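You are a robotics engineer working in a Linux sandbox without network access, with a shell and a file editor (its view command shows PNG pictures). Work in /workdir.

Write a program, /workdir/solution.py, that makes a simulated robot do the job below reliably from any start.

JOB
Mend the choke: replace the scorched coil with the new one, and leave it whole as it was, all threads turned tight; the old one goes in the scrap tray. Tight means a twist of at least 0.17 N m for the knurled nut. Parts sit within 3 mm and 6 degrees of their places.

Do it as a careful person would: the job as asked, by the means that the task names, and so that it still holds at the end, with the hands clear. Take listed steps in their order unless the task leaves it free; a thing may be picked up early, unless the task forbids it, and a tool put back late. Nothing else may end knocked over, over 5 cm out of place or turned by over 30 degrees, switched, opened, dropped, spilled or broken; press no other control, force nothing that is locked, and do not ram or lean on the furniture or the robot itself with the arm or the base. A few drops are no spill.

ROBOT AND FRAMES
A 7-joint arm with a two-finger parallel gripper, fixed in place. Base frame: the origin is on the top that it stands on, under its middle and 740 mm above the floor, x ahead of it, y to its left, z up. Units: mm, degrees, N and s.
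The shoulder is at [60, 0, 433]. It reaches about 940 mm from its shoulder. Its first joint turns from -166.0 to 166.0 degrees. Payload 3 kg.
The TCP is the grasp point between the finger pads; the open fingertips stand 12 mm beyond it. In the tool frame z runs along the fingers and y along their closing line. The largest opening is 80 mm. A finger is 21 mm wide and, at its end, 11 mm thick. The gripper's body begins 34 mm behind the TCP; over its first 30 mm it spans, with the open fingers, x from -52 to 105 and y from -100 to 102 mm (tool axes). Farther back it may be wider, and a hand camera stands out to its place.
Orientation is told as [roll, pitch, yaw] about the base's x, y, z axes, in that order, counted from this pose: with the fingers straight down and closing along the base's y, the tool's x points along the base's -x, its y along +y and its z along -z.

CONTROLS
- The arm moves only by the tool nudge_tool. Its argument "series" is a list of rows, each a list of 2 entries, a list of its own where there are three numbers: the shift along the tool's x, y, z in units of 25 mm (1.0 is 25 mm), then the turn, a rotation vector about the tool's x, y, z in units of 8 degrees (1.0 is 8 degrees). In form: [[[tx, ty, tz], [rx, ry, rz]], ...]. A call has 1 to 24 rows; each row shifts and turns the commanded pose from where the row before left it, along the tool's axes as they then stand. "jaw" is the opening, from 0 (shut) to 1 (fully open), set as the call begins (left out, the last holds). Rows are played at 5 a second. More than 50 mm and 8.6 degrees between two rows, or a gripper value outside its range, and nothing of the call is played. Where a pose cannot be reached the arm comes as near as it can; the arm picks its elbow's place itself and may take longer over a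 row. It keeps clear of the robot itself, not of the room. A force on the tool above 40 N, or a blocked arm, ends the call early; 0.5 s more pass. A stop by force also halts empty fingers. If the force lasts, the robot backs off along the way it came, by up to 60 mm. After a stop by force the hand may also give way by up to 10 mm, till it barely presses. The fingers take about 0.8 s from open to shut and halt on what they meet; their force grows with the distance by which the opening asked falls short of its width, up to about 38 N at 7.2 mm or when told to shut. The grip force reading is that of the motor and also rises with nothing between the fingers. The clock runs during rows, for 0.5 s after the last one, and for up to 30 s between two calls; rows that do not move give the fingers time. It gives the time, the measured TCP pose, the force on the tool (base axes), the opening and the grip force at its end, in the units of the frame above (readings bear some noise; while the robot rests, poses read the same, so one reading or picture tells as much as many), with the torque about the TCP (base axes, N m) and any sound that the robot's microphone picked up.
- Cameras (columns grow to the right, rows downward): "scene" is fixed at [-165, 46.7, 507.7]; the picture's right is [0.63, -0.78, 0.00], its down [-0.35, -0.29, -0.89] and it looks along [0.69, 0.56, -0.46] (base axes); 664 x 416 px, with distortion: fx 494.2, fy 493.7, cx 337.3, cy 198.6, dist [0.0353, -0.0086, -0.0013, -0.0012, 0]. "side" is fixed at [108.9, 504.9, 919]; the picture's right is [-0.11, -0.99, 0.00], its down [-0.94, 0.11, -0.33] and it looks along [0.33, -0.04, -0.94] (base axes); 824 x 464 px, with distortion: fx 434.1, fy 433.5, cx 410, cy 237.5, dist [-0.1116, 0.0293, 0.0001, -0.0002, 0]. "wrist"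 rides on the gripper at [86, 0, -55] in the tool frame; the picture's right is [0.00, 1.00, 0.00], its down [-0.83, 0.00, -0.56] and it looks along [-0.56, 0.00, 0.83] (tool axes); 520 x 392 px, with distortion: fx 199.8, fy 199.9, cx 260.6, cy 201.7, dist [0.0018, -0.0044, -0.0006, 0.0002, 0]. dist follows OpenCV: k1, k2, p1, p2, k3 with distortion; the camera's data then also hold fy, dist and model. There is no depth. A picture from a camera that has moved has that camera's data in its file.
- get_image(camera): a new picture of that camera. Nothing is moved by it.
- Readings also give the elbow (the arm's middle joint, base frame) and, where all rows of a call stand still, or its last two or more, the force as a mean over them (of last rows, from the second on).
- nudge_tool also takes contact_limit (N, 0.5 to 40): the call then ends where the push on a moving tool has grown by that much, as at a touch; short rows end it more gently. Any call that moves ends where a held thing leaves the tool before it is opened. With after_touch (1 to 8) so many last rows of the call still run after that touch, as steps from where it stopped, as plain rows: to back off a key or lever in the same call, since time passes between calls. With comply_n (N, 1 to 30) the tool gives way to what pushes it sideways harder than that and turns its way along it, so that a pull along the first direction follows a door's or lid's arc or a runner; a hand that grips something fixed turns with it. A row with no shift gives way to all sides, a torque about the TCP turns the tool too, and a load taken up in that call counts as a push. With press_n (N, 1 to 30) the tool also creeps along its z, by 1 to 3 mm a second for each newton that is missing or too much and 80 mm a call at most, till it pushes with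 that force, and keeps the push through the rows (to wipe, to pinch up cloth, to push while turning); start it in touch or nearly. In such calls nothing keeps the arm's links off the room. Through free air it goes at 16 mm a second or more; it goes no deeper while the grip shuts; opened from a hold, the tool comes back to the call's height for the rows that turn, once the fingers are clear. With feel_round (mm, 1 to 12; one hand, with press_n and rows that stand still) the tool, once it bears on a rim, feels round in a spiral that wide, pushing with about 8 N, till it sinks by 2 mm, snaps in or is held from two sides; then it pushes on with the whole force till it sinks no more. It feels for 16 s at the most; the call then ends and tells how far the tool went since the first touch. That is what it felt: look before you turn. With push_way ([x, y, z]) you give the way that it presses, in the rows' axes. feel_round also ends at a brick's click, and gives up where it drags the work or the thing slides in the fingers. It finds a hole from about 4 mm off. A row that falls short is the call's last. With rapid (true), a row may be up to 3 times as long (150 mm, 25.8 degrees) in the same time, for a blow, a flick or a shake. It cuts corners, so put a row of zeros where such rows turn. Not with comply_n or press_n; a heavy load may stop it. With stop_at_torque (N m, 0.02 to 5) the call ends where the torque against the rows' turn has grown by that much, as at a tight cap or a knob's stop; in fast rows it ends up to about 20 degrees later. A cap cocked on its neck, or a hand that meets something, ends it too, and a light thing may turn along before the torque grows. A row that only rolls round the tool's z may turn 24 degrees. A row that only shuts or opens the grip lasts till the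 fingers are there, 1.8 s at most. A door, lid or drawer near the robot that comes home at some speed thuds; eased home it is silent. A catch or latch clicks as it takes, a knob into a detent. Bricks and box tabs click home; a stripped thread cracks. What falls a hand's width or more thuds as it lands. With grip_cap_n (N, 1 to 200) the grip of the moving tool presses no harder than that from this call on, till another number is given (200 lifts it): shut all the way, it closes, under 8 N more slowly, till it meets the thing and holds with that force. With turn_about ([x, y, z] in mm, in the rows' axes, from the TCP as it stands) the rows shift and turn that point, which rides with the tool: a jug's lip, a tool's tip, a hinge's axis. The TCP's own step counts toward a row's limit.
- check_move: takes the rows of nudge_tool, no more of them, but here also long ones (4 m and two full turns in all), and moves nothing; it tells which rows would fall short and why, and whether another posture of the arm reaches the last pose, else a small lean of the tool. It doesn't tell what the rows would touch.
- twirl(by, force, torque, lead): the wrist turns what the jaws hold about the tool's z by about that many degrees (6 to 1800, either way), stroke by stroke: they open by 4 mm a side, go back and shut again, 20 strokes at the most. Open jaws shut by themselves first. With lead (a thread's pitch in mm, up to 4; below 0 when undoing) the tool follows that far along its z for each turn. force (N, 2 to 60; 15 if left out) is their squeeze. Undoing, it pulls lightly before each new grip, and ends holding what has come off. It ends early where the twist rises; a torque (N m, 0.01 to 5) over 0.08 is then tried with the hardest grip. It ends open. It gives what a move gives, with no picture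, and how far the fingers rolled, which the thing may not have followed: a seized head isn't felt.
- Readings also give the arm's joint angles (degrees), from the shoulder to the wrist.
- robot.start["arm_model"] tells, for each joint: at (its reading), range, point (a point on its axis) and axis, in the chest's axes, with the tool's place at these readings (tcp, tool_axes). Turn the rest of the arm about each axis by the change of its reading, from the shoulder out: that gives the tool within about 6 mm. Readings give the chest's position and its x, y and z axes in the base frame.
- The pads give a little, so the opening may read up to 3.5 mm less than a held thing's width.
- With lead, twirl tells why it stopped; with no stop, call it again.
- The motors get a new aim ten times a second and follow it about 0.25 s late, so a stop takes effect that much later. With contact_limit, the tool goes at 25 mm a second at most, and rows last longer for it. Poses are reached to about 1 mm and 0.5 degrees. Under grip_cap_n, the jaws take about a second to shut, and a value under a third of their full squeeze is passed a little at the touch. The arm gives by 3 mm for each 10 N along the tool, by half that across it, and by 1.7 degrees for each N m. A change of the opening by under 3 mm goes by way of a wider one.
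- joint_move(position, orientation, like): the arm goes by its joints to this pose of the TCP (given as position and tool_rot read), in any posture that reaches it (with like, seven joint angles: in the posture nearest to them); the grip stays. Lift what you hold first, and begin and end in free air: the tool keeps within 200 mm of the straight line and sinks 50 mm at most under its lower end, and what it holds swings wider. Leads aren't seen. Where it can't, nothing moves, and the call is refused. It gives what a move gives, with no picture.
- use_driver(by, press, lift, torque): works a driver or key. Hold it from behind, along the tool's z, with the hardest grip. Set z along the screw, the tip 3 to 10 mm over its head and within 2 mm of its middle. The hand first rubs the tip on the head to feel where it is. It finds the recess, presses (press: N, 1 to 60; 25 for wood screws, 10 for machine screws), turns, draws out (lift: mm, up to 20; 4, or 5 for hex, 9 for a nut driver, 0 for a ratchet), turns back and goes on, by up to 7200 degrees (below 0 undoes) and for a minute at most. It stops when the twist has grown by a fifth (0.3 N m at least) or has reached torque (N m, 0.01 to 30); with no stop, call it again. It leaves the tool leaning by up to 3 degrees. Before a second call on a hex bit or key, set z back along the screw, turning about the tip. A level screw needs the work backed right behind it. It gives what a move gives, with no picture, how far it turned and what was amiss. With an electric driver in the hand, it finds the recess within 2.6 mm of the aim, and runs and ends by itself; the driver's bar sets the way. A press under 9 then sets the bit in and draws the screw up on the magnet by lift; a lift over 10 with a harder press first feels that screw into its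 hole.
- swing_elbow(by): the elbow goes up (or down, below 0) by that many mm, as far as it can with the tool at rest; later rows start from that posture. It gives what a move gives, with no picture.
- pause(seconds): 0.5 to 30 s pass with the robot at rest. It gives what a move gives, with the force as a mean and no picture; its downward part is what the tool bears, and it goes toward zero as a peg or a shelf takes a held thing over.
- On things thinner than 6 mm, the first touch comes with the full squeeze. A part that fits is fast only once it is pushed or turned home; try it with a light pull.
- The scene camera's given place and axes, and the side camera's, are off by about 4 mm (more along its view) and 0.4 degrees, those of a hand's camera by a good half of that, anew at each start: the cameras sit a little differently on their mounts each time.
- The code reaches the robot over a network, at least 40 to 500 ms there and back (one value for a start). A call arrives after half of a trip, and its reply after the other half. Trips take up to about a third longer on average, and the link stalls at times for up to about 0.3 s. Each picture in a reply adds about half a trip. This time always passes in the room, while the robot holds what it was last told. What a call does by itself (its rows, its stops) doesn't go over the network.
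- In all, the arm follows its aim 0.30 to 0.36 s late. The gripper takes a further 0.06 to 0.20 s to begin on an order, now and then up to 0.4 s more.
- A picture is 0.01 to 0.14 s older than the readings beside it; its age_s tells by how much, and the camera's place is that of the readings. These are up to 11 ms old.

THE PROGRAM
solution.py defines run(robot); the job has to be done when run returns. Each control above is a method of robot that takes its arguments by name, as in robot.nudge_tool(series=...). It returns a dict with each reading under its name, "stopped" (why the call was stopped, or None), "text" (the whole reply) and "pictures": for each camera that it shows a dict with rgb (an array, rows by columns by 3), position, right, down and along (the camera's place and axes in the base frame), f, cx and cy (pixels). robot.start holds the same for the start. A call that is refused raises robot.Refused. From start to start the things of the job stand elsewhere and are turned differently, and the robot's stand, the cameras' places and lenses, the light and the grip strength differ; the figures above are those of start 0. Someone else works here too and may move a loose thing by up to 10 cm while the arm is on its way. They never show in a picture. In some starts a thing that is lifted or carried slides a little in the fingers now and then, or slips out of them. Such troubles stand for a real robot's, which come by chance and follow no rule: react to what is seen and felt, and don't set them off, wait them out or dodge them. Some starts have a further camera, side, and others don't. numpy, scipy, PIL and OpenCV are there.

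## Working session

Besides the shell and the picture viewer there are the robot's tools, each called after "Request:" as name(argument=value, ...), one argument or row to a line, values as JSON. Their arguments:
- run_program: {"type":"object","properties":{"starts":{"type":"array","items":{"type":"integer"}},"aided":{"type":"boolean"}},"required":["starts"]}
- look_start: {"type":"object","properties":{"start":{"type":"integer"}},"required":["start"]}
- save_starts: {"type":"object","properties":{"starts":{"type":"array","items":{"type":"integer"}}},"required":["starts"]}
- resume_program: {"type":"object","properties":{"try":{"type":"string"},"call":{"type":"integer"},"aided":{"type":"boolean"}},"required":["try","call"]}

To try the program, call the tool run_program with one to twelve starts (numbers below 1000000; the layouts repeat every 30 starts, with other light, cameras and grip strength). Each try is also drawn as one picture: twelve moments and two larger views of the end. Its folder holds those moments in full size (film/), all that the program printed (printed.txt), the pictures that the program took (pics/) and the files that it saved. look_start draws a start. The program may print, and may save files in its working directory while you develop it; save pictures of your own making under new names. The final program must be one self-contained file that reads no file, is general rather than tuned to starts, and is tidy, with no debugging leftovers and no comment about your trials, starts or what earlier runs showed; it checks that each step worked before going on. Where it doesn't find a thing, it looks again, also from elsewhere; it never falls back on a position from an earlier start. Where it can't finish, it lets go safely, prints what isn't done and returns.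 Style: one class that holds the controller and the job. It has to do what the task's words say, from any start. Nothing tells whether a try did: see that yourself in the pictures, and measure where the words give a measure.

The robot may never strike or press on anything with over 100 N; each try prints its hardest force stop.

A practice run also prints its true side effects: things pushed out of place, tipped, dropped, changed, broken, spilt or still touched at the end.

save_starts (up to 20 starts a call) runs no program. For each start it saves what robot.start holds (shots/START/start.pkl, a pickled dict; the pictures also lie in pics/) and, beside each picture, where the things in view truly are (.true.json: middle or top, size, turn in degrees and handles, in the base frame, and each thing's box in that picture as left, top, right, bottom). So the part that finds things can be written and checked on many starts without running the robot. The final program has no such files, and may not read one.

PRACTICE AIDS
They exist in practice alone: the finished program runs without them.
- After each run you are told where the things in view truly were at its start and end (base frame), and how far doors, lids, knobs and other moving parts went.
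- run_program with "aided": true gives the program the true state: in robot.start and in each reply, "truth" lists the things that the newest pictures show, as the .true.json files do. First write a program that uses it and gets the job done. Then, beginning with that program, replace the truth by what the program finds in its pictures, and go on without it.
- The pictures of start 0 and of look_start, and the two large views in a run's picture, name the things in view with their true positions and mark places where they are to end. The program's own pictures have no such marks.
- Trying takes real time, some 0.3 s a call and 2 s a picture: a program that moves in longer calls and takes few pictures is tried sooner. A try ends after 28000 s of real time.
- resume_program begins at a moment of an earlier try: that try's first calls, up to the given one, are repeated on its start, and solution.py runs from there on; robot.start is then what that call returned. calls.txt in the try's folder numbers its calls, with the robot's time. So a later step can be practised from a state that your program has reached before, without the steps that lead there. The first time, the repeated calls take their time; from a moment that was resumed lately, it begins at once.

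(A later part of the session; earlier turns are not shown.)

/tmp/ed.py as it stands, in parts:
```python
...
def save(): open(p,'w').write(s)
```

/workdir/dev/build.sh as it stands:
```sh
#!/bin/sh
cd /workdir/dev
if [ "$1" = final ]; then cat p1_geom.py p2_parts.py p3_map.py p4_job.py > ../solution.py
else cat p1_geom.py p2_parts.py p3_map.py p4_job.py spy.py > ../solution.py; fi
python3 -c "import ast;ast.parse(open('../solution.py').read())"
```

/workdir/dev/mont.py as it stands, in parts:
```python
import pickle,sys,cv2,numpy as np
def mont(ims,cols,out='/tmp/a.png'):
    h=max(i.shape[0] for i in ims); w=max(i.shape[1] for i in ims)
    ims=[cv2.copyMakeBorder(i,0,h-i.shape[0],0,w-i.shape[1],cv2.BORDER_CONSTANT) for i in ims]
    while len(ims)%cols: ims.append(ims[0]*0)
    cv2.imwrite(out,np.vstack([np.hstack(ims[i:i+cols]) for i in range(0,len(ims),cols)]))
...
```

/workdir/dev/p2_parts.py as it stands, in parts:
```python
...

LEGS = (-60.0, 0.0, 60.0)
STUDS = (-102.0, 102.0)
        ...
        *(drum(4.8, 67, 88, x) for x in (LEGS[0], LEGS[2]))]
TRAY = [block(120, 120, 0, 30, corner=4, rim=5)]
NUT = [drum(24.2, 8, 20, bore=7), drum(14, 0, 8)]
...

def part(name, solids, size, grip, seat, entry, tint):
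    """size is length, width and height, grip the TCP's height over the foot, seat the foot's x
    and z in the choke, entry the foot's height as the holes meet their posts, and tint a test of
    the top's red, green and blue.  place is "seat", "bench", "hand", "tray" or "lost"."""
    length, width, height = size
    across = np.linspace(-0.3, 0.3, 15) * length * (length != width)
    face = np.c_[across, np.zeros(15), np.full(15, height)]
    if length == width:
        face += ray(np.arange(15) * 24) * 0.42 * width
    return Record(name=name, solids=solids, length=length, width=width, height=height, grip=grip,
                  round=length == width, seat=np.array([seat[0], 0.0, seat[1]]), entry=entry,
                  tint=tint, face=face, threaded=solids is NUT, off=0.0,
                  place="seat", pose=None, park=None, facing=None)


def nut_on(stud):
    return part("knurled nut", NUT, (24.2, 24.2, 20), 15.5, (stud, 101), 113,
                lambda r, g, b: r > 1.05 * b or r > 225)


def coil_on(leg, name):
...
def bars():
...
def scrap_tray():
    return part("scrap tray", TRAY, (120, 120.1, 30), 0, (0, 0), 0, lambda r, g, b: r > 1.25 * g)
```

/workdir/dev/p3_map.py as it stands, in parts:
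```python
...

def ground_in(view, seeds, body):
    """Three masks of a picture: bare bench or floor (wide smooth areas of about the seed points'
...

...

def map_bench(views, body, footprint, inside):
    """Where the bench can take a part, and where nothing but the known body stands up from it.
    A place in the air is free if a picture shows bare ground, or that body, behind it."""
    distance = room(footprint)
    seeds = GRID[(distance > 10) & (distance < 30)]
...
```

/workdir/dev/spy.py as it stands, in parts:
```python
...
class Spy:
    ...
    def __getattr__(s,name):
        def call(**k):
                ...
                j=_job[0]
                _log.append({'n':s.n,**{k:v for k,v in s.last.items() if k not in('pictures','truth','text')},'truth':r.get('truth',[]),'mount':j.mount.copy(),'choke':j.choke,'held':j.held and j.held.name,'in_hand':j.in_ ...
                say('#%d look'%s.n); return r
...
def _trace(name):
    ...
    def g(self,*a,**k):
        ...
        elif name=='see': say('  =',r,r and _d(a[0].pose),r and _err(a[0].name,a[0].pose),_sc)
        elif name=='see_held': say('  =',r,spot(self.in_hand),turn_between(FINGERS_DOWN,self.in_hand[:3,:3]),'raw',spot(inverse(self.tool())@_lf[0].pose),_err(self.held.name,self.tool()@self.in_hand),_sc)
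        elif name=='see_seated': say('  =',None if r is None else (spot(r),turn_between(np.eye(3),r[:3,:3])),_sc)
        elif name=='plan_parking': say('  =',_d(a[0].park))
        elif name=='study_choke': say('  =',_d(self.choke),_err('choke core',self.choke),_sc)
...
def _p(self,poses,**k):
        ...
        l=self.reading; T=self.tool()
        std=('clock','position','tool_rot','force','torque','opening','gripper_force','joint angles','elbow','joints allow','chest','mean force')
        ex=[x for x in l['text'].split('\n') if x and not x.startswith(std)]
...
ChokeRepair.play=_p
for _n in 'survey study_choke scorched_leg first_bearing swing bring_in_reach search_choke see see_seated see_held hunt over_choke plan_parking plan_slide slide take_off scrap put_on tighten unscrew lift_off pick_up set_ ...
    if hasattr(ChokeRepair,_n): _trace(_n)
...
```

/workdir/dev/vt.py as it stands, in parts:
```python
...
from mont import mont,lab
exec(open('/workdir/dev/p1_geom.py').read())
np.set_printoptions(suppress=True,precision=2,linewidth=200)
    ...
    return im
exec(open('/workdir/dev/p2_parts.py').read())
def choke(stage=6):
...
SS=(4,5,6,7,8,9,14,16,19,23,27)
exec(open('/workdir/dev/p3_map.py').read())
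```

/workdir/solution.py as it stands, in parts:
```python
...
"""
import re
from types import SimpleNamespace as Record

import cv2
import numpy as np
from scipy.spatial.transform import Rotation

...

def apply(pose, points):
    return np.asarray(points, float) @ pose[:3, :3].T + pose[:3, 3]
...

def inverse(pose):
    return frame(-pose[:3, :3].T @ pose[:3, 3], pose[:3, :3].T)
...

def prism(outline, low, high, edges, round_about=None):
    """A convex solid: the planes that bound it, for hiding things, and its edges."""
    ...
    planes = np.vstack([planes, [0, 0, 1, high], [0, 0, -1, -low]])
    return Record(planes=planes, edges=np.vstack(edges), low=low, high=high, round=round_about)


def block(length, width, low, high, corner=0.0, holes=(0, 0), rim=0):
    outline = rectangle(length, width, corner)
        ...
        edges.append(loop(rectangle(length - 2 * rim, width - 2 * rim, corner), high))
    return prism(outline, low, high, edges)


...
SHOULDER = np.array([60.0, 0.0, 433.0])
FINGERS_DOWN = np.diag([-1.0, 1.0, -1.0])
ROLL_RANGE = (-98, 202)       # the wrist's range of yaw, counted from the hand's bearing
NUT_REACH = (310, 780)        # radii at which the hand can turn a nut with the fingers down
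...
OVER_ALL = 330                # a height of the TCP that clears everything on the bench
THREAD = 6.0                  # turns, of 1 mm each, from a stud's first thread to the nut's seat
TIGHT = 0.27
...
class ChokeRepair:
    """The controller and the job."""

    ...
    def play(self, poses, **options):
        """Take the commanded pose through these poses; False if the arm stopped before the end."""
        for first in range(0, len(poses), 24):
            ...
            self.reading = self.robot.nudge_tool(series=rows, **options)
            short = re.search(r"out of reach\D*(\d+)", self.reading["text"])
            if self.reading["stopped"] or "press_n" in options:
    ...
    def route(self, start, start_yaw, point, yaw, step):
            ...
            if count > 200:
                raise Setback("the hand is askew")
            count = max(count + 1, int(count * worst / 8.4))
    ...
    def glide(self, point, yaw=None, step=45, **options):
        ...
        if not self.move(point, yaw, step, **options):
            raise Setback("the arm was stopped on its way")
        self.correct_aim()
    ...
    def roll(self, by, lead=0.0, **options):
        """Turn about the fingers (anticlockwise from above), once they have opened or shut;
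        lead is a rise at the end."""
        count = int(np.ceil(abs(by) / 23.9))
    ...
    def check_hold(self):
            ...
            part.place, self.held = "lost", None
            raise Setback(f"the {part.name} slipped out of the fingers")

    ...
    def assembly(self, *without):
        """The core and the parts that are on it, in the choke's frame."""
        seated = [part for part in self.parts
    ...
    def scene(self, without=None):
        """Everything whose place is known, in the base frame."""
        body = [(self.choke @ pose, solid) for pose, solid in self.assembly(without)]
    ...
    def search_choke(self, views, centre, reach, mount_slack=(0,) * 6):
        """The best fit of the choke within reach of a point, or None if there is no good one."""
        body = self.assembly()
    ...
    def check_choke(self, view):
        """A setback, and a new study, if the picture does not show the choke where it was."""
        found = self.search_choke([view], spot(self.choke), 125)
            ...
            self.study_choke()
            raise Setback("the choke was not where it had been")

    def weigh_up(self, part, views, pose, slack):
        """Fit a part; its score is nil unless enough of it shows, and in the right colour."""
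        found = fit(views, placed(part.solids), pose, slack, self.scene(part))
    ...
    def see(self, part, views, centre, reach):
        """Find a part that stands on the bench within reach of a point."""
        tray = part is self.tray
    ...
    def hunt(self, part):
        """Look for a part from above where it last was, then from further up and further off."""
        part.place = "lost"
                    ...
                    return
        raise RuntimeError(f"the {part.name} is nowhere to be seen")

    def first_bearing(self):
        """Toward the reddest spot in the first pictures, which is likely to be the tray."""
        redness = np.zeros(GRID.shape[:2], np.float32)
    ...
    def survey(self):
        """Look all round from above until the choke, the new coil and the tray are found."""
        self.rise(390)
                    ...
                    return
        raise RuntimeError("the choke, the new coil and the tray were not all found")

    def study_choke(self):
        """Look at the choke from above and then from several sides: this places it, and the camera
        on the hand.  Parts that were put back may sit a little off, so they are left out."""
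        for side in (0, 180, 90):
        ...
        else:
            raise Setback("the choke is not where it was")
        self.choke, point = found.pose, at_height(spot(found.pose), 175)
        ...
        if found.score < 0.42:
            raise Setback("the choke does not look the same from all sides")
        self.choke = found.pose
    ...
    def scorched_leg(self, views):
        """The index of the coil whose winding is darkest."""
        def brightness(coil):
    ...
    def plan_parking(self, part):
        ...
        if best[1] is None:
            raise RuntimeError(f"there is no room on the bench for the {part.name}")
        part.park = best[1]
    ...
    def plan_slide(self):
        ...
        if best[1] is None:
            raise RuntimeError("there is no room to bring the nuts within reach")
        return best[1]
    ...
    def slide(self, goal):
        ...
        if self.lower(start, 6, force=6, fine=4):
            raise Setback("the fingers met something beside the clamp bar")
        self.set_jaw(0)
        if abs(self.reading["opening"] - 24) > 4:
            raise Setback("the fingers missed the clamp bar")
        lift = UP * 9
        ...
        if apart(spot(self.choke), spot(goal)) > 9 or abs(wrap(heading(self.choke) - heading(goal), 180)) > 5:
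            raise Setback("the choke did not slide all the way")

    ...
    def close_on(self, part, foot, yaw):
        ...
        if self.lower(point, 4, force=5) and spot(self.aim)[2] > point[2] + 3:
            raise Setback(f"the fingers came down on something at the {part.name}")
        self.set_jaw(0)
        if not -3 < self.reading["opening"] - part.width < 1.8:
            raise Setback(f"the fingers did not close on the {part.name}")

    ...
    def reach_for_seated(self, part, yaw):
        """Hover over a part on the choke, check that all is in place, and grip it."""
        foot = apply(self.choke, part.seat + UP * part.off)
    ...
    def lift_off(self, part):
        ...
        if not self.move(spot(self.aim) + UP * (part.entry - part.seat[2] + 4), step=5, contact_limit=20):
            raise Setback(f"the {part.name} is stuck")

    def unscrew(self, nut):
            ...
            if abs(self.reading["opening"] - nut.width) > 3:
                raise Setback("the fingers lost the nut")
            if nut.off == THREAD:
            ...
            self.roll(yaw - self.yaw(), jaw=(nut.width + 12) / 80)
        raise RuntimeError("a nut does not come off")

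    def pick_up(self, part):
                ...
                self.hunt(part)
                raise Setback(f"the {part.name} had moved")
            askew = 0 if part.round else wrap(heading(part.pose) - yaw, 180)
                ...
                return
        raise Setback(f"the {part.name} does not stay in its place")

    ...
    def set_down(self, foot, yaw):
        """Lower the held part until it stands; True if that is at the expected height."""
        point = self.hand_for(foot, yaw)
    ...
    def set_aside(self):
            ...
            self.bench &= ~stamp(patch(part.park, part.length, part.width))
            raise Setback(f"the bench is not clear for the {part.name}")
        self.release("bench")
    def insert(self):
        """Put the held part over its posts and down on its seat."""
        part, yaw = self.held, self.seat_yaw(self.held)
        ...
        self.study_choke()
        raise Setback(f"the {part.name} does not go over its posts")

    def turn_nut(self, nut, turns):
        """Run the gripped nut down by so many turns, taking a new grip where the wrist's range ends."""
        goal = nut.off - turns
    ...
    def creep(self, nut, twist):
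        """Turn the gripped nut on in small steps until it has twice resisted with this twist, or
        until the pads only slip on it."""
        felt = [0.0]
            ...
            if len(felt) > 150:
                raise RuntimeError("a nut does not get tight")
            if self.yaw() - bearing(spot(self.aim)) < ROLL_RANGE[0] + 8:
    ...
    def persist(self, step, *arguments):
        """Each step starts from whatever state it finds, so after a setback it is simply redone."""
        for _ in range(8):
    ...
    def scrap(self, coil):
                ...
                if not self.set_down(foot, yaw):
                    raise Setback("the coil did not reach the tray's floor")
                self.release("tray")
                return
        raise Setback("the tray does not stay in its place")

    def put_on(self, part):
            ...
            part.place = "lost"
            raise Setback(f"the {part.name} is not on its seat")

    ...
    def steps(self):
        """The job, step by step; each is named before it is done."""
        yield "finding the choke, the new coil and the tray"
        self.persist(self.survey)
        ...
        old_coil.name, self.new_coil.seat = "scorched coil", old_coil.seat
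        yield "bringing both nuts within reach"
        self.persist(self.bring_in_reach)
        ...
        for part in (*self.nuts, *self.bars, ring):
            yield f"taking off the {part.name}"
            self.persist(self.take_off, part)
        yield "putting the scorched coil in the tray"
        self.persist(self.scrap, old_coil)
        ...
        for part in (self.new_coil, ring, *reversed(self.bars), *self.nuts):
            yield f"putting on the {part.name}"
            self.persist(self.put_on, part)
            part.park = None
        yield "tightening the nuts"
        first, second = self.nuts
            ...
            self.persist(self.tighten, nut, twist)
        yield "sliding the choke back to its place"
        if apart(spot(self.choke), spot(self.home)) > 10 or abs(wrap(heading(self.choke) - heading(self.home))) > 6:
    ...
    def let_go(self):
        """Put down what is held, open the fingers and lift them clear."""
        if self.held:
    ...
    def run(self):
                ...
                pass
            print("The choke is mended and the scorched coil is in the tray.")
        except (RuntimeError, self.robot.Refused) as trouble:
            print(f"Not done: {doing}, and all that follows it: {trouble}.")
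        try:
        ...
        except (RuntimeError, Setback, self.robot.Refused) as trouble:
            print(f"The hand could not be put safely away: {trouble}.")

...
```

Request:
run_program(
  starts=[12],
)

```text
start 12: the program ran to its end; ended at 11 s after 10 calls; force stops 0; side effects: none; picture: runs/016_start12/film.png
truly, at the start (base frame, mm): choke core middle [52.0, 729.0, 57.0], turned -118.0 degrees; red choke coil middle [80.0, 782.0, 39.0], turned -118.0 degrees; spacer ring middle [80.0, 782.0, 62.0], turned -118.0 degrees; new coil middle [13.0, 549.0, 17.0], turned -30.0 degrees; spacer ring middle [52.0, 729.0, 62.0], turned -118.0 degrees; blue choke coil middle [24.0, 676.0, 39.0], turned -118.0 degrees; spacer ring middle [24.0, 676.0, 62.0], turned -118.0 degrees; iron yoke middle [52.0, 729.0, 74.0], turned -118.0 degrees; insulating bar middle [52.0, 729.0, 86.0], turned -118.0 degrees; clamp bar middle [52.0, 729.0, 96.0], turned -118.0 degrees; knurled nut middle [100.0, 819.0, 111.0], turned -118.0 degrees; knurled nut middle [4.0, 639.0, 111.0], turned -118.0 degrees; scorched coil middle [52.0, 729.0, 39.0], turned -118.0 degrees; scrap tray top [91.0, 421.0, 4.0], turned -94.0 degrees
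truly, at the end (base frame, mm): choke core middle [52.0, 729.0, 57.0], turned -118.0 degrees; red choke coil middle [80.0, 782.0, 39.0], turned -118.0 degrees; spacer ring middle [80.0, 782.0, 62.0], turned -118.0 degrees; new coil middle [13.0, 549.0, 17.0], turned -30.0 degrees; spacer ring middle [52.0, 729.0, 62.0], turned -118.0 degrees; blue choke coil middle [24.0, 676.0, 39.0], turned -118.0 degrees; spacer ring middle [24.0, 676.0, 62.0], turned -118.0 degrees; iron yoke middle [52.0, 729.0, 74.0], turned -118.0 degrees; insulating bar middle [52.0, 729.0, 86.0], turned -118.0 degrees; clamp bar middle [52.0, 729.0, 96.0], turned -118.0 degrees; knurled nut middle [100.0, 819.0, 111.0], turned -118.0 degrees; knurled nut middle [4.0, 639.0, 111.0], turned -118.0 degrees; scorched coil middle [52.0, 729.0, 39.0], turned -118.0 degrees; scrap tray top [91.0, 421.0, 4.0], turned -94.0 degrees; scrap tray middle [91.0, 421.0, 15.0], turned -94.0 degrees
start [-286.  327.  397.] [ 65. -27.  67. 134.  28.  60. 115.] [-57. -71. 729.] []
elbow [-286.  327.  397.] [ 65. -27.  67. 134.  28.  60. 115.] [-57. -71. 729.] ['out of reach, approached as far as the arm can: row 1']
no 410 83 390 -90 True it found no way there; nothing moved
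rows [-256.  461.  390.] [ 21. -54.  86. 115.  55.  79.  88.] [-205.  -14.  623.] ["joints allow a turn about the tool's z of: [30.0, 0.0]"]
no 410 83 390 -90 True it found no way there; nothing moved
rows [-154.  516.  390.] [  7. -68.  80. 114.  66.  90.  71.] [-237.   49.  564.] ["joints allow a turn about the tool's z of: [50.0, 0.0]"]
no 410 83 390 -90 True it found no way there; nothing moved
rows [-61. 546. 390.] [ -6. -81.  74. 113.  76. 101.  58.] [-238.  114.  503.] ["out of reach, approached as far as the arm can: row 3 (row 3: the arm would meet the robot's body; short by 20.0 mm and 0.0 degrees)", "joints allow a turn about the tool's z of: [60.0, -10.0]"]
no 410 83 390 -90 True it found no way there; nothing moved
rows [-60. 545. 390.] [ -6. -82.  74. 113.  76. 101.  58.] [-235.  113.  504.] ["out of reach, approached as far as the arm can: row 1 (row 1: the arm would meet the robot's body; short by 38.0 mm and 0.0 degrees)", "joints allow a turn about the tool's z of: [60.0, 0.0]"]
no 410 83 390 -90 True it found no way there; nothing moved
```

```bash
cd /workdir && ls runs/015_start12/film | head -3; python3 -c "
from PIL import Image
import glob
a=Image.open(sorted(glob.glob('runs/015_start12/film/*'))[0]); print(a.size); a.save('/tmp/a.png')"
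```

```text
00_0s.png
01_0s.png
02_0s.png
(640, 400)
```

View /tmp/a.png

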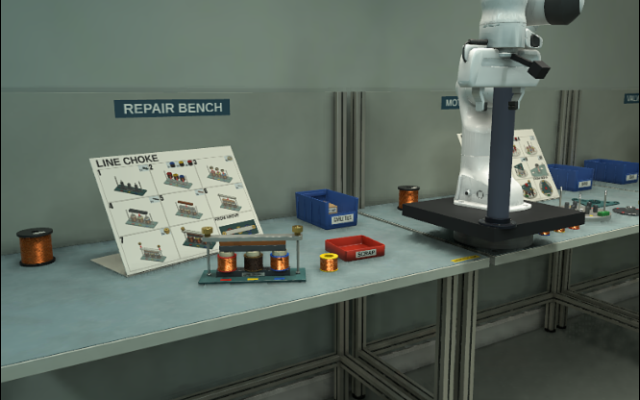

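```bash
cd /workdir && python3 - <<'E'
import pickle,glob
import numpy as np
for s in range(30):
    d=pickle.load(open(f'/workdir/shots/{s}/start.pkl','rb')); print(s,np.round(d['pictures']['scene']['position']),end='; ')
d=pickle.load(open(f'/workdir/shots/12/start.pkl','rb')); print(); print(d['text'][:900]); print(d['arm_model'])
from PIL import Image
F=sorted(glob.glob('runs/016_start12/film/*'))
im=Image.new('RGB',(1280,800))
for i,k in enumerate((0,7,11)): im.paste(Image.open(F[k]),(640*(i%2),400*(i//2)))
im.paste(Image.fromarray(np.uint8(d['pictures']['scene']['rgb'])),(640,400))
im.save('/tmp/a.png')
E
head -3 runs/011_start12/log.txt | cut -c1-400; cat runs/011_start12/calls.txt | head -5 | cut -c1-300
```

```text
0 [-165.   47.  508.]; 1 [ 695. 1468.  600.]; 2 [-373.  409.  528.]; 3 [ 722. 1232.  350.]; 4 [ 975. -616.  394.]; 5 [ 707. 1265.  405.]; 6 [-263.  343.  518.]; 7 [1542.  232.  678.]; 8 [ 712. 1174.  356.]; 9 [1082. 1057.  458.]; 10 [-354.  481.  370.]; 11 [ 747. 1150.  331.]; 12 [-1072.  1224.   427.]; 13 [-402.  348.  346.]; 14 [ 532. 1274.  434.]; 15 [-296.  285.  370.]; 16 [ 451. 1204.  351.]; 17 [-414.  272.  420.]; 18 [-346.  355.  450.]; 19 [1093.  663.  519.]; 20 [ 484. 1268.  420.]; 21 [ 684. 1151.  510.]; 22 [-720.  358.  446.]; 23 [ 573. 1155.  432.]; 24 [-333.  252.  382.]; 25 [ 612. 1156.  510.]; 26 [-402.  212.  432.]; 27 [ 374. -442.  337.]; 28 [ 785. 1555.  619.]; 29 [ 976. 1478.  413.]; 
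clock: 0.0
position: [-286.3, 327.4, 396.9]
tool_rot: [0.0, 0.0, 0.0]
force: [-0.1, 0.3, 1.0]
torque: [-0.01, -0.03, 0.02]
opening: 80.0
gripper_force: 0.0
joint angles: [65.1, -26.7, 67.2, 133.8, 28.4, 60.5, 115.0]
elbow: [-57.0, -70.6, 728.8]
chest position: [0.0, -0.0, 433.0]
chest axes: [[1.0, 0.0, 0.0], [0.0, 1.0, 0.0], [0.0, 0.0, 1.0]]
{'at': [65.13, -26.71, 67.21, 133.76, 28.43, 60.52, 115.02], 'range': [[-164.0, 164.0], [-99.0, 99.0], [-164.0, 164.0], [6.0, 174.0], [-164.0, 164.0], [-33.0, 179.0], [-209.0, 119.0]], 'point': [[60.0, 0.0, 0.0], [60.0, 0.0, 0.0], [0.3, -128.9, 282.3], [-56.7, -71.0, 296.7], [-248.9, 247.7, 170.9], [-248.9, 247.7, 170.9], [-286.1, 327.4, 63.9]], 'axis': [[0.0, 0.0, 1.0], [-0.9073, 0.4205, 0.0], [-0.189, -0.4078, 0.8933], [-0.6978, -0.5843, -0.4144], [-0.3683, 0.7888, -0.492], [-0.9061, -0.4231, 0.0], [-0.0001, 0.0001, -1.0]], 'slides': [False, False, False, False, False, False, False], 'tcp': [-286.1, 327.4, -36.1], 'tool_axes': [[-1.0, -0.0001, 0.0001], [-0.0001, 1.0, 0.0001], [-0.0001, 0.0001, -1.0]]}
   1.1     1 go [-285.9  327.2  390. ] 0 e [ 0.4 -0.2  0. ] [0. 0. 0.] F [-0.7, 0.5, 0.5] T [-0.01, 0.02, 0.01] op 80.0 0 j [69, 134, 114]  
   4.9     3 go [-112.3  406.8  389.9] 14 e [-35.  -15.8  -0.1] [-0.   0.1 -2.9] F [-0.3, 0.8, -1.1] T [0.02, -0.01, -0.02] op 80.0 0 j [68, 135, 49]  ["out of reach, approached as far as the arm can: row 6 (row 6: the arm would meet the robot's body; short by 38.0 mm and 3.0 degrees)"]
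   6.1     4 go [-112.3  406.9  389.8] 14 e [-248.2    1.8   -0.2] [  0.    0.  -19.9] F [0.5, -0.3, 1.0] T [0.0, 0.0, -0.01] op 80.0 0 j [68, 135, 49]  ["out of reach, approached as far as the arm can: row 1 (row 1: the arm would meet the robot's body; short by 43.0 mm and 3.0 degrees)"]
1 1.1 s nudge_tool
2 4.9 s nudge_tool
3 6.1 s nudge_tool
4 8.0 s nudge_tool
5 8.4 s get_image
```

View /tmp/a.png

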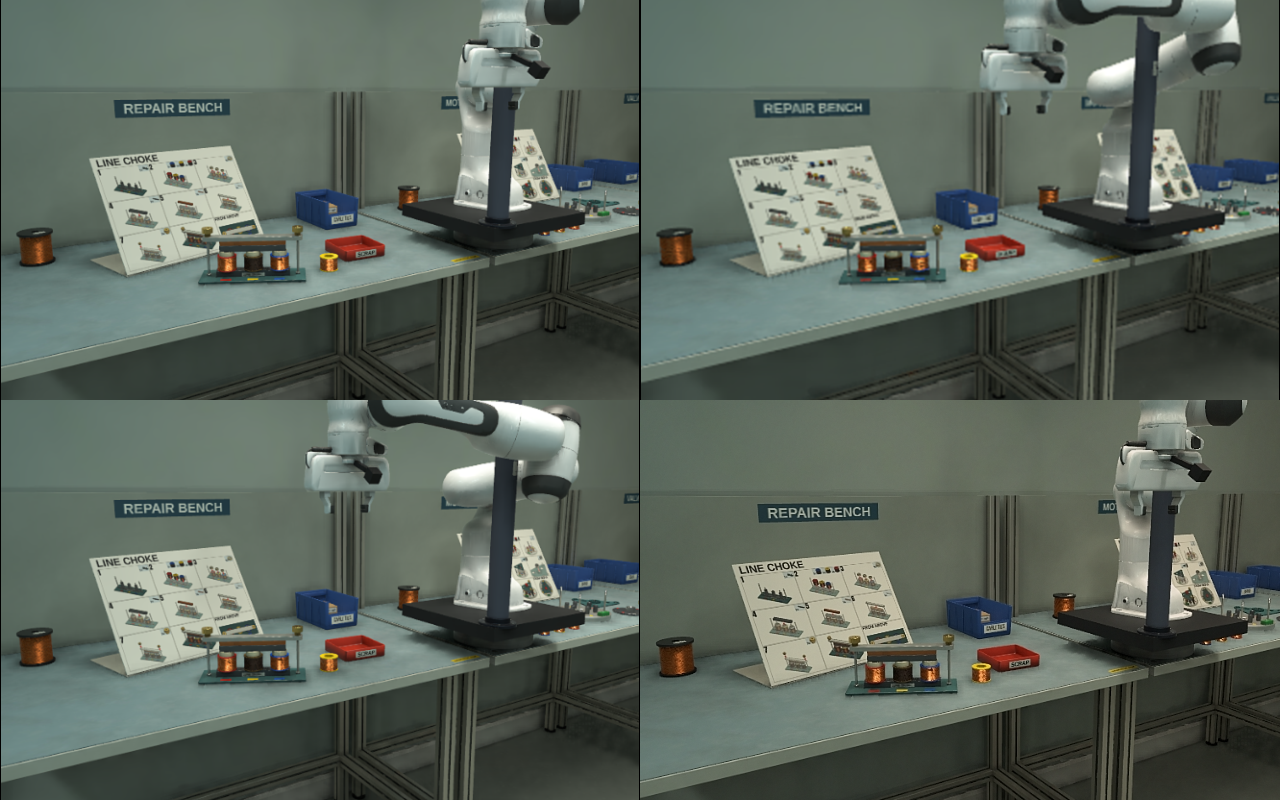

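```bash
cd /workdir && cat > /tmp/e1.py <<'E'

def run(robot):
    np.set_printoptions(suppress=True,precision=1)
    j=ChokeRepair(robot); j.rise(390)
    def st(t): print(t,np.array(j.reading['position']),np.array(j.reading['joint angles']).round(),np.array(j.reading['elbow']).round(),[x for x in j.reading['text'].split('\n') if not x.startswith(('clock','position','tool_rot','force','torque','opening','gripper_force','joint angles','elbow','chest','mean'))])
    def tryit(r,b,z,dy,like=True):
        point=around(r,b,z); yaw=b+dy
        pose=hand_pose(point,yaw); angles=Rotation.from_matrix(pose[:3,:3]@FINGERS_DOWN).as_euler("xyz",degrees=True)
        k=dict(like=[b,-15,0,145,0,50,b-yaw]) if like else {}
        try:
            j.reading=robot.joint_move(position=point.tolist(),orientation=angles.tolist(),**k); j.aim=j.tool(); st(f'ok {r} {b} {z} {dy} {like}'); return True
        except robot.Refused as e: print('no',r,b,z,dy,like,e)
    for z in (500,600,700):
        j.rise(z); st('up')
        if tryit(410,83,z,-90): break
    if not tryit(410,83,390,-90): return
    p=np.array([190.,590,0]); j.set_jaw(24)
    j.travel(p+UP*120,20)
    def go(T,n,**k):
        d=inverse(j.aim)@T; v=np.r_[spot(d),turn_between(np.eye(3),d[:3,:3])]
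        return j.play([nudged(j.aim,v*(i+1)/n) for i in range(n)],**k)
    for lean in ([0,-30,0],[0,-40,0],[0,-45,0],[0,-50,0],[0,30,0],[0,35,0],[25,0,0],[30,0,0]):
        A=turn(UP*20)@FINGERS_DOWN@turn(lean)
        go(frame(p+UP*50,A),12); go(frame(p+UP*35,A),2); t=go(frame(p+UP*5,A),24,contact_limit=3)
        print(lean,'x_up %.2f'%A[2,0],t,spot(j.tool()),j.reading['force'],j.reading['torque'],np.array(j.reading['joint angles']).round())
        go(frame(p+UP*60,A),3)
E
cat dev/p1_geom.py dev/p2_parts.py dev/p3_map.py dev/p4_job.py /tmp/e1.py > solution.py
```

```text
(no output)
```

Request:
run_program(
  starts=[12],
  aided=true,
)

```text
start 12: the program ran to its end; ended at 7 s after 7 calls; force stops 0; side effects: none; picture: runs/017_start12/film.png
truly, at the start (base frame, mm): choke core middle [52.0, 729.0, 57.0], turned -118.0 degrees; red choke coil middle [80.0, 782.0, 39.0], turned -118.0 degrees; spacer ring middle [80.0, 782.0, 62.0], turned -118.0 degrees; new coil middle [13.0, 549.0, 17.0], turned -30.0 degrees; spacer ring middle [52.0, 729.0, 62.0], turned -118.0 degrees; blue choke coil middle [24.0, 676.0, 39.0], turned -118.0 degrees; spacer ring middle [24.0, 676.0, 62.0], turned -118.0 degrees; iron yoke middle [52.0, 729.0, 74.0], turned -118.0 degrees; insulating bar middle [52.0, 729.0, 86.0], turned -118.0 degrees; clamp bar middle [52.0, 729.0, 96.0], turned -118.0 degrees; knurled nut middle [100.0, 819.0, 111.0], turned -118.0 degrees; knurled nut middle [4.0, 639.0, 111.0], turned -118.0 degrees; scorched coil middle [52.0, 729.0, 39.0], turned -118.0 degrees; scrap tray top [91.0, 421.0, 4.0], turned -94.0 degrees
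truly, at the end (base frame, mm): choke core middle [52.0, 729.0, 57.0], turned -118.0 degrees; red choke coil middle [80.0, 782.0, 39.0], turned -118.0 degrees; spacer ring middle [80.0, 782.0, 62.0], turned -118.0 degrees; new coil middle [13.0, 549.0, 17.0], turned -30.0 degrees; spacer ring middle [52.0, 729.0, 62.0], turned -118.0 degrees; blue choke coil middle [24.0, 676.0, 39.0], turned -118.0 degrees; spacer ring middle [24.0, 676.0, 62.0], turned -118.0 degrees; iron yoke middle [52.0, 729.0, 74.0], turned -118.0 degrees; insulating bar middle [52.0, 729.0, 86.0], turned -118.0 degrees; clamp bar middle [52.0, 729.0, 96.0], turned -118.0 degrees; knurled nut middle [100.0, 819.0, 111.0], turned -118.0 degrees; knurled nut middle [4.0, 639.0, 111.0], turned -118.0 degrees; scorched coil middle [52.0, 729.0, 39.0], turned -118.0 degrees; scrap tray top [91.0, 421.0, 4.0], turned -94.0 degrees
up [-285.1  326.6  499.9] [ 64. -35.  60. 123.  31.  78. 112.] [ -70. -105.  713.] ["joints allow a turn about the tool's z of: [30.0, -170.0]"]
no 410 83 500 -90 True it found no way there; nothing moved
up [-285.3  326.6  599.9] [ 58. -37.  57. 108.  30.  93. 111.] [-80. -96. 714.] ["joints allow a turn about the tool's z of: [30.0, -190.0]"]
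no 410 83 600 -90 True it found no way there; nothing moved
up [-286.   328.3  700.8] [ 18. -63.  47.  84.  60. 130.  92.] [-204.  -19.  625.] ["joints allow a turn about the tool's z of: [30.0, -110.0]"]
no 410 83 700 -90 True it found no way there; nothing moved
no 410 83 390 -90 True it found no way there; nothing moved
```

```bash
cd /workdir && python3 - <<'E'
import glob
from PIL import Image
F=sorted(glob.glob('runs/017_start12/film/*'))
im=Image.new('RGB',(1280,800))
for i,k in enumerate((6,11)): im.paste(Image.open(F[k]),(640*(i%2),400*(i//2)))
import pickle,numpy as np
im.paste(Image.fromarray(np.uint8(pickle.load(open('shots/28/start.pkl','rb'))['pictures']['scene']['rgb'])).resize((640,400)),(0,400))
im.paste(Image.fromarray(np.uint8(pickle.load(open('shots/7/start.pkl','rb'))['pictures']['scene']['rgb'])).resize((640,400)),(640,400))
im.save('/tmp/a.png')
E
```

```text
(no output)
```

View /tmp/a.png

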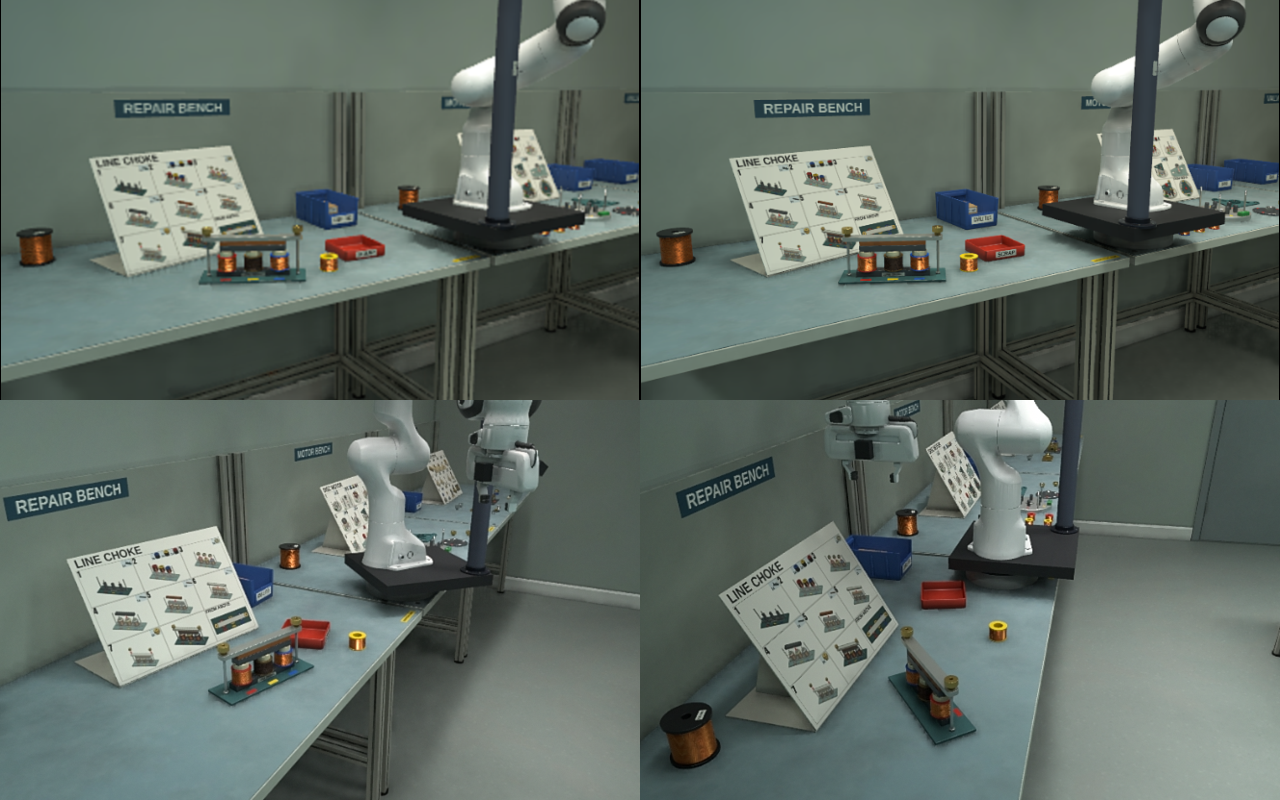

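```bash
cd /workdir && python3 - <<'E'
exec(open('/workdir/dev/vt.py').read())
for s,(u,v) in ((12,(500,222)),(28,(477,172)),(7,(427,130))):
    p=pickle.load(open(f'shots/{s}/start.pkl','rb'))['pictures']['scene']; h,w=np.array(p['rgb']).shape[:2]
    d=np.array(p['along'])+np.array(p['right'])*(u*w/640-p['cx'])/p['f']+np.array(p['down'])*(v*h/400-p['cy'])/p['f']
    o=np.array(p['position']); print(s,o+d*(100-o[2])/d[2])
E
python3 - <<'E'
s=open('/tmp/e1.py').read()
s=s.replace("""    for z in (500,600,700):
        j.rise(z); st('up')
        if tryit(410,83,z,-90): break
""","""    for a in ((100,83,750,-90),(100,83,750,0),(0.1,83,800,0),(100,136,750,-90),(100,180,750,-90),(200,170,700,-90)):
        if tryit(*a):
            if tryit(410,83,390,-90): break
            if tryit(100,83,750,-90) and tryit(410,83,390,-90): break
""")
open('/tmp/e1.py','w').write(s)
E
cat dev/p1_geom.py dev/p2_parts.py dev/p3_map.py dev/p4_job.py /tmp/e1.py > solution.py
```

```text
12 [-102.92  102.45  100.  ]
28 [-148.35  165.48  100.  ]
7 [-172.29  190.32  100.  ]
```

Request:
run_program(
  starts=[12],
  aided=true,
)

```text
start 12: the program ran to its end; ended at 95 s after 43 calls; force stops 0; side effects: none; picture: runs/018_start12/film.png
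truly, at the start (base frame, mm): choke core middle [52.0, 729.0, 57.0], turned -118.0 degrees; red choke coil middle [80.0, 782.0, 39.0], turned -118.0 degrees; spacer ring middle [80.0, 782.0, 62.0], turned -118.0 degrees; new coil middle [13.0, 549.0, 17.0], turned -30.0 degrees; spacer ring middle [52.0, 729.0, 62.0], turned -118.0 degrees; blue choke coil middle [24.0, 676.0, 39.0], turned -118.0 degrees; spacer ring middle [24.0, 676.0, 62.0], turned -118.0 degrees; iron yoke middle [52.0, 729.0, 74.0], turned -118.0 degrees; insulating bar middle [52.0, 729.0, 86.0], turned -118.0 degrees; clamp bar middle [52.0, 729.0, 96.0], turned -118.0 degrees; knurled nut middle [100.0, 819.0, 111.0], turned -118.0 degrees; knurled nut middle [4.0, 639.0, 111.0], turned -118.0 degrees; scorched coil middle [52.0, 729.0, 39.0], turned -118.0 degrees; scrap tray top [91.0, 421.0, 4.0], turned -94.0 degrees
truly, at the end (base frame, mm): choke core middle [52.0, 729.0, 57.0], turned -118.0 degrees; red choke coil middle [80.0, 782.0, 39.0], turned -118.0 degrees; spacer ring middle [80.0, 782.0, 62.0], turned -118.0 degrees; new coil middle [13.0, 549.0, 17.0], turned -30.0 degrees; spacer ring middle [52.0, 729.0, 62.0], turned -118.0 degrees; blue choke coil middle [24.0, 676.0, 39.0], turned -118.0 degrees; spacer ring middle [24.0, 676.0, 62.0], turned -118.0 degrees; iron yoke middle [52.0, 729.0, 74.0], turned -118.0 degrees; insulating bar middle [52.0, 729.0, 86.0], turned -118.0 degrees; clamp bar middle [52.0, 729.0, 96.0], turned -118.0 degrees; knurled nut middle [100.0, 819.0, 111.0], turned -118.0 degrees; knurled nut middle [4.0, 639.0, 111.0], turned -118.0 degrees; scorched coil middle [52.0, 729.0, 39.0], turned -118.0 degrees; scrap tray top [91.0, 421.0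, 4.0], turned -94.0 degrees; scrap tray middle [91.0, 421.0, 15.0], turned -94.0 degrees; leaflet middle [357.0, 800.0, 133.0], turned -74.0 degrees
no 100 83 750 -90 True it found no way there; nothing moved
no 100 83 750 0 True it found no way there; nothing moved
no 0.1 83 800 0 True it found no way there; nothing moved
no 100 136 750 -90 True it found no way there; nothing moved
no 100 180 750 -90 True it found no way there; nothing moved
ok 200 170 700 -90 True [-136.7   34.9  700. ] [157. -55.   5. 122.   4. 113.  82.] [253. -91. 683.] []
ok 410 83 390 -90 True [110.2 406.6 389.9] [ 79. -21.   4. 147.   2.  54.  89.] [ 50. -37. 760.] []
ok 410 83 390 -90 True [109.7 406.7 390.1] [ 79. -21.   4. 147.   2.  54.  89.] [ 50. -37. 760.] []
[0, -30, 0] x_up -0.50 False [189.9 590.2  15.9] [-0.7, -0.3, 0.8] [-0.02, -0.02, 0.03] [114.  62. -32. 112. -15.   4.  94.]
[0, -40, 0] x_up -0.64 False [190.2 589.6  23.4] [0.2, 0.5, -0.5] [-0.01, 0.01, -0.01] [127.  70. -42. 113.  -9.   3.  98.]
[0, -45, 0] x_up -0.71 False [189.4 590.1  32.9] [1.0, 0.7, 0.2] [-0.01, 0.0, 0.02] [134.  74. -47. 114.  -4.   4.  99.]
[0, -50, 0] x_up -0.77 False [191.3 590.4  38.6] [0.3, -0.1, -0.1] [-0.03, 0.0, 0.01] [137.  77. -49. 114.  -3.   4. 101.]
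[0, 30, 0] x_up 0.50 False [189.8 590.4  15.8] [0.4, -0.4, 1.2] [-0.01, 0.04, 0.02] [59. 62. 15. 88. 11. 51. 40.]
[0, 35, 0] x_up 0.57 False [189.8 589.6  15.9] [-0.1, 0.0, 1.3] [0.0, -0.01, 0.04] [57. 65. 17. 84. 12. 57. 39.]
[25, 0, 0] x_up 0.00 False [190.3 590.2  20.8] [0.0, -0.4, 0.8] [0.0, 0.0, -0.02] [ 82.  61.  -2.  85. -12.  57.  69.]
[30, 0, 0] x_up 0.00 False [189.6 590.2  22.1] [-1.6, -0.9, -0.6] [0.01, 0.01, 0.03] [ 84.  64.  -3.  79. -13.  65.  70.]
```

```bash
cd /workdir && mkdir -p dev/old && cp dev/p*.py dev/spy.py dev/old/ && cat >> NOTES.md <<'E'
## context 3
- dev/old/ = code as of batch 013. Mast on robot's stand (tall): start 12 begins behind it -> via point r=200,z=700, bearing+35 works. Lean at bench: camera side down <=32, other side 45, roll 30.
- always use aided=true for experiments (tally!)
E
python3 - <<'E'
p='/workdir/dev/p1_geom.py'; s=open(p).read()
s=s.replace('''def apply(pose, points):''','''def raised(pose, by):
    return frame(UP * by) @ pose


def lifted_to(pose, height):
    return raised(pose, height - pose[2, 3])


def pivoted(pose, point, vector):
    """A pose turned about one of its own points, by a rotation vector in its own axes."""
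    return pose @ frame(point, turn(vector)) @ frame(-np.asarray(point, float))


def apply(pose, points):''')
s=s.replace('''def inverse(pose):''','''def tilt(pose):
    return float(np.degrees(np.arccos(np.clip(pose[2, 2], -1, 1))))


def inverse(pose):''')
s=s.replace('''def prism(outline, low, high, edges, round_about=None):''','''def prism(outline, low, high, edges, round_about=None, hollow=0):''')
s=s.replace('''    return Record(planes=planes, edges=np.vstack(edges), low=low, high=high, round=round_about)''',
'''    return Record(planes=planes, edges=np.vstack(edges), low=low, high=high, round=round_about,
                  hollow=hollow)''')
s=s.replace("holes=(0, 0), rim=0):","holes=(0, 0), rim=0, hollow=0):").replace("    return prism(outline, low, high, edges)\n","    return prism(outline, low, high, edges, hollow=hollow)\n")
open(p,'w').write(s)

p='/workdir/dev/p2_parts.py'; s=open(p).read()
a=s.index('def part('); b=s.index('def nut_on')
s=s[:a]+'''def part(name, solids, size, grip, seat, entry, tint):
    """size is length, width and height, grip the TCP's height over the foot, seat the foot's x
    and z in the choke, entry the foot's height as the holes meet their posts, and tint a test of
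    the top's red, green and blue.  The long bar is held off its middle, so that the camera sees
    one of its holes.  place is "seat", "hand", "bench", "tray", "astray" or "lost"."""
    length, width, height = size
    across = np.linspace(-0.3, 0.3, 15) * length * (length != width)
    face = np.c_[across, np.zeros(15), np.full(15, height)]
    if length == width:
        face += ray(np.arange(15) * 24) * 0.42 * width
    return Record(name=name, solids=solids, length=length, width=width, height=height,
                  round=length == width, threaded=solids is NUT, tint=tint, face=face,
                  points=np.vstack([solid.edges[:, :3] for solid in solids]),
                  waist=UP * (solids[0].low + solids[0].high) / 2,
                  grip=frame([-12 * (length > 200), 0, grip], FINGERS_DOWN),
                  seat=np.array([seat[0], 0.0, seat[1]]), entry=entry,
                  place="seat", pose=None, park=None, facing=None, off=0.0, tried=[])


'''+s[b:]
s=s.replace("corner=4, rim=5)]","corner=4, rim=5, hollow=26)]")
s=s.replace("LEGS = (","FINGERS_DOWN = np.diag([-1.0, 1.0, -1.0])\nLEGS = (")
s=s.replace('''    return part("scrap tray", TRAY, (120, 120.1, 30), 0, (0, 0), 0, lambda r, g, b: r > 1.25 * g)
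''','''    return part("scrap tray", TRAY, (120, 120.1, 30), 0, (0, 0), 0, lambda r, g, b: r > 1.25 * g)


def alike(part, pose):
    """The poses that a part's symmetry makes the same as this one."""
    if part.round and 10 < tilt(pose) < 170:
        pose = pose @ upright(UP * 0, np.degrees(np.arctan2(pose[2, 1], pose[2, 0])))
    sides = [pose] if part.threaded else [pose, pivoted(pose, part.waist, [0, 180, 0])]
    return [side @ upright(UP * 0, spin) for side in sides
            for spin in range(0, 360, 15 if part.round else 180)]
''')
open(p,'w').write(s)

p='/workdir/dev/p3_map.py'; s=open(p).read()
s=s.replace('''def ground_in(view''','''def relief_of(body):
    """How high a body stands on each cell."""
    relief = np.zeros(GRID.shape[:2], np.float32)
    for pose, solid in body:
        points = apply(pose, solid.edges[:, :3])
        index = cells(points)
        top = float(points[:, 2].max() - solid.hollow)
        relief = np.maximum(relief, cv2.fillConvexPoly(0 * relief, cv2.convexHull(index), top))
        np.maximum.at(relief, (index[:, 1], index[:, 0]), points[:, 2])
    return relief


def spread(relief, by):
    size = 2 * round(by / CELL) + 1
    return cv2.dilate(relief, cv2.getStructuringElement(cv2.MORPH_ELLIPSE, (size, size)))


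def overlap(relief, points):
    """How far a set of points has to rise to be clear of the relief."""
    return (look_up(relief, points) - points[..., 2]).max(-1)


def ground_in(view''')
open(p,'w').write(s)
E
cat > dev/p4_job.py <<'E'


# ----------------------------------------------------------------------------------------- arm

SHOULDER = np.array([60.0, 0.0, 433.0])
WRIST_REACH = (225, 710)      # from the shoulder
ROLL_RANGE = (-98, 202)       # the wrist's range of yaw, counted from the hand's bearing
NUT_REACH = (310, 780)        # radii at which the hand can turn a nut with the fingers down
LEAN_RANGE = np.array([[-30, -32, 0], [30, 45, 0]])     # about the tool's axes, near the bench
OVER_CHOKE = 145              # a height of the TCP that clears the choke
OVER_ALL = 330                # and one that clears everything on the bench
CLUTTER = 105                 # the height allowed for what is seen to stand up, but is not known
THREAD = 6.0                  # turns, of 1 mm each, from a stud's first thread to the nut's seat
TIGHT = 0.27
MOUNT_SLACK = (2, 2, 3, 0.2, 0.2, 0.2)
STUD_FEET = np.array([[x, 0, 0] for x in STUDS])
ATTEMPTS = [(0, 0, 0), (0, 0, 0), (0, 0, 0.5), (0, 0, -0.5),    # along, across, twist
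            (1, 0, 0), (-1, 0, 0), (0, 1, 0), (0, -1, 0)]

Setback = InterruptedError    # an attempt went wrong; look again and retry


def bearing(point):
    point = np.asarray(point)
    return np.degrees(np.arctan2(point[..., 1], point[..., 0] - SHOULDER[0]))


def radius(point):
    point = np.asarray(point)
    return np.hypot(point[..., 0] - SHOULDER[0], point[..., 1])


def around(distance, direction, height):
    return at_height(SHOULDER + ray(direction) * distance, height)


def overreach(point, fingers):
    """How far the wrist is out of its reach with the TCP at a point and the fingers this way."""
    back = SHOULDER - point + 207 * fingers
    wrist = np.hypot((back * fingers).sum(-1), np.linalg.norm(np.cross(back, fingers), axis=-1) - 88)
    return np.abs(wrist - wrist.clip(*WRIST_REACH))


def reachable(hand):
    """The same pose, but leaning in or out as far as the arm needs to get there."""
    leans = np.arange(-45, 45.1, 0.5)
    axes = turn(np.outer(leans, ray(bearing(spot(hand)) + 90))) @ hand[:3, :3]
    return frame(spot(hand), axes[np.argmin(np.abs(leans) + 60 * overreach(spot(hand), axes[:, :, 2]))])


def hand_at(point, yaw):
    return frame(point, turn(UP * yaw) @ FINGERS_DOWN)


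def unwound(point, yaw):
    """A yaw as the wrist counts it at a point, without a jump anywhere in its range."""
    middle = bearing(point) + np.mean(ROLL_RANGE)
    return middle + wrap(yaw - middle)


def roll_left(point, yaw):
    """How far the wrist is from the nearer end of its range; below 0 it is beyond it."""
    return np.ptp(ROLL_RANGE) / 2 - np.abs(wrap(yaw - bearing(point) - np.mean(ROLL_RANGE)))


def yaw_of(hand):
    axes = hand[:3, :3] @ FINGERS_DOWN
    yaw = np.degrees(np.arctan2(axes[1, 0] - axes[0, 1], axes[0, 0] + axes[1, 1]))
    return float(unwound(spot(hand), yaw))


def lean_of(hand):
    """The turn about its own axes that has taken the hand from pointing straight down."""
    return turn_between(turn(UP * yaw_of(hand)) @ FINGERS_DOWN, hand[:3, :3])


def route(start, goal, step):
    """Poses of the hand along a straight line, close enough together to be rows."""
    first, last = (np.r_[spot(hand), yaw_of(hand), lean_of(hand)] for hand in (start, goal))
    count = max(1, int(np.ceil(np.linalg.norm(last[:3] - first[:3]) / step)))
    while count < 200:
        poses = [reachable(hand_at(between[:3], between[3]) @ frame(UP * 0, turn(between[4:])))
                 for between in np.linspace(first, last, count + 1)[1:]]
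        worst = max(np.linalg.norm(turn_between(a[:3, :3], b[:3, :3]))
                    for a, b in zip([start, *poses], poses))
        if worst < 8.4:
            return poses
        count = max(count + 1, int(count * worst / 8.4))
    raise Setback("the hand is askew")


def underside(opening, spacing=5):
    """Points on the lower faces of the fingers and of the gripper's body, in the tool frame."""
    gap = opening / 2
    faces = [(-10, 10, gap, gap + 11, 12), (-10, 10, gap, gap + 19, -2), (-12, 12, gap, gap + 26, -11),
             (-13, 13, gap + 15, gap + 56, -22), (-28, 28, 0, 104, -33), (-40, 40, 0, 90, -42),
             (-52, 70, 0, 35, -45), (68, 98, 0, 22, -49)]
    return np.array([(x, side * y, z) for x0, x1, y0, y1, z in faces for side in (-1, 1)
                     for x in np.linspace(x0, x1, int((x1 - x0) / spacing) + 2)
                     for y in np.linspace(y0, y1, int((y1 - y0) / spacing) + 2)])


def righting(in_hand):
    """The lean that brings a held part as near to upright as the bench allows, and the tilt
    that is left."""
    wanted = turn_between(FINGERS_DOWN, in_hand[:3, :3].T)
    lean = wanted.clip(*LEAN_RANGE)
    return lean, float(np.linalg.norm(wanted - lean))


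def standing(part, in_hand, foot, yaw):
    """The hand's pose that stands a held part on a point."""
    hand = hand_at(UP * 0, yaw) @ frame(UP * 0, turn(righting(in_hand)[0]))
    lowest = apply(hand @ in_hand, part.points)[:, 2].min()
    return frame(foot - at_height(apply(hand @ in_hand, part.waist), lowest), hand[:3, :3])


def grasps(part):
    """All the ways to have a loose part squarely between the pads, with the hand about upright."""
    shifts = [0] if part.round else np.linspace(-1, 1, 9) * (part.length / 2 - 12)
    pitches = range(-180, 180, 15) if part.round else range(-45, 46, 15)
    ways = [([0, pitch, 0], part.width) for pitch in pitches]
    ways += [([side, 0, 0], part.height) for side in (-90, 90)]
    for pose in alike(part, part.pose):
        for vector, width in ways:
            hand = pivoted(pose, part.waist, vector) @ frame(part.waist, FINGERS_DOWN)
            lean = lean_of(hand)
            if hand[2, 2] < 0 and np.abs(lean - lean.clip(*LEAN_RANGE)).max() < 2:
                if not any(vector):
                    yield Record(hand=pose @ part.grip, pose=pose, width=width, shift=0, usual=True)
                for shift in shifts:
                    yield Record(hand=frame(pose[:3, 0] * shift) @ hand, pose=pose, width=width,
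                                 shift=shift, usual=False)


class ChokeRepair:
    """The controller and the job."""

    def __init__(self, robot):
        self.robot, self.reading = robot, robot.start
        self.aim, self.doubt = self.tool(), 0.1
        self.mount = inverse(self.tool()) @ view_of(robot.start["pictures"]["wrist"]).camera
        self.views, self.trail = [], []
        self.choke = self.bench = self.free = None
        self.held = self.in_hand = None
        self.held_width = 0.0
        self.nuts = [nut_on(x) for x in STUDS]
        self.bars = bars()
        self.rings = [ring_on(x) for x in LEGS]
        self.coils = [coil_on(x, "coil") for x in LEGS]
        self.new_coil, self.tray = coil_on(0, "new coil"), scrap_tray()
        self.new_coil.place = self.tray.place = "lost"
        self.parts = [*self.nuts, *self.bars, *self.rings, *self.coils, self.new_coil, self.tray]

    # ---------------------------------------------------------------------------------- moving

    def tool(self):
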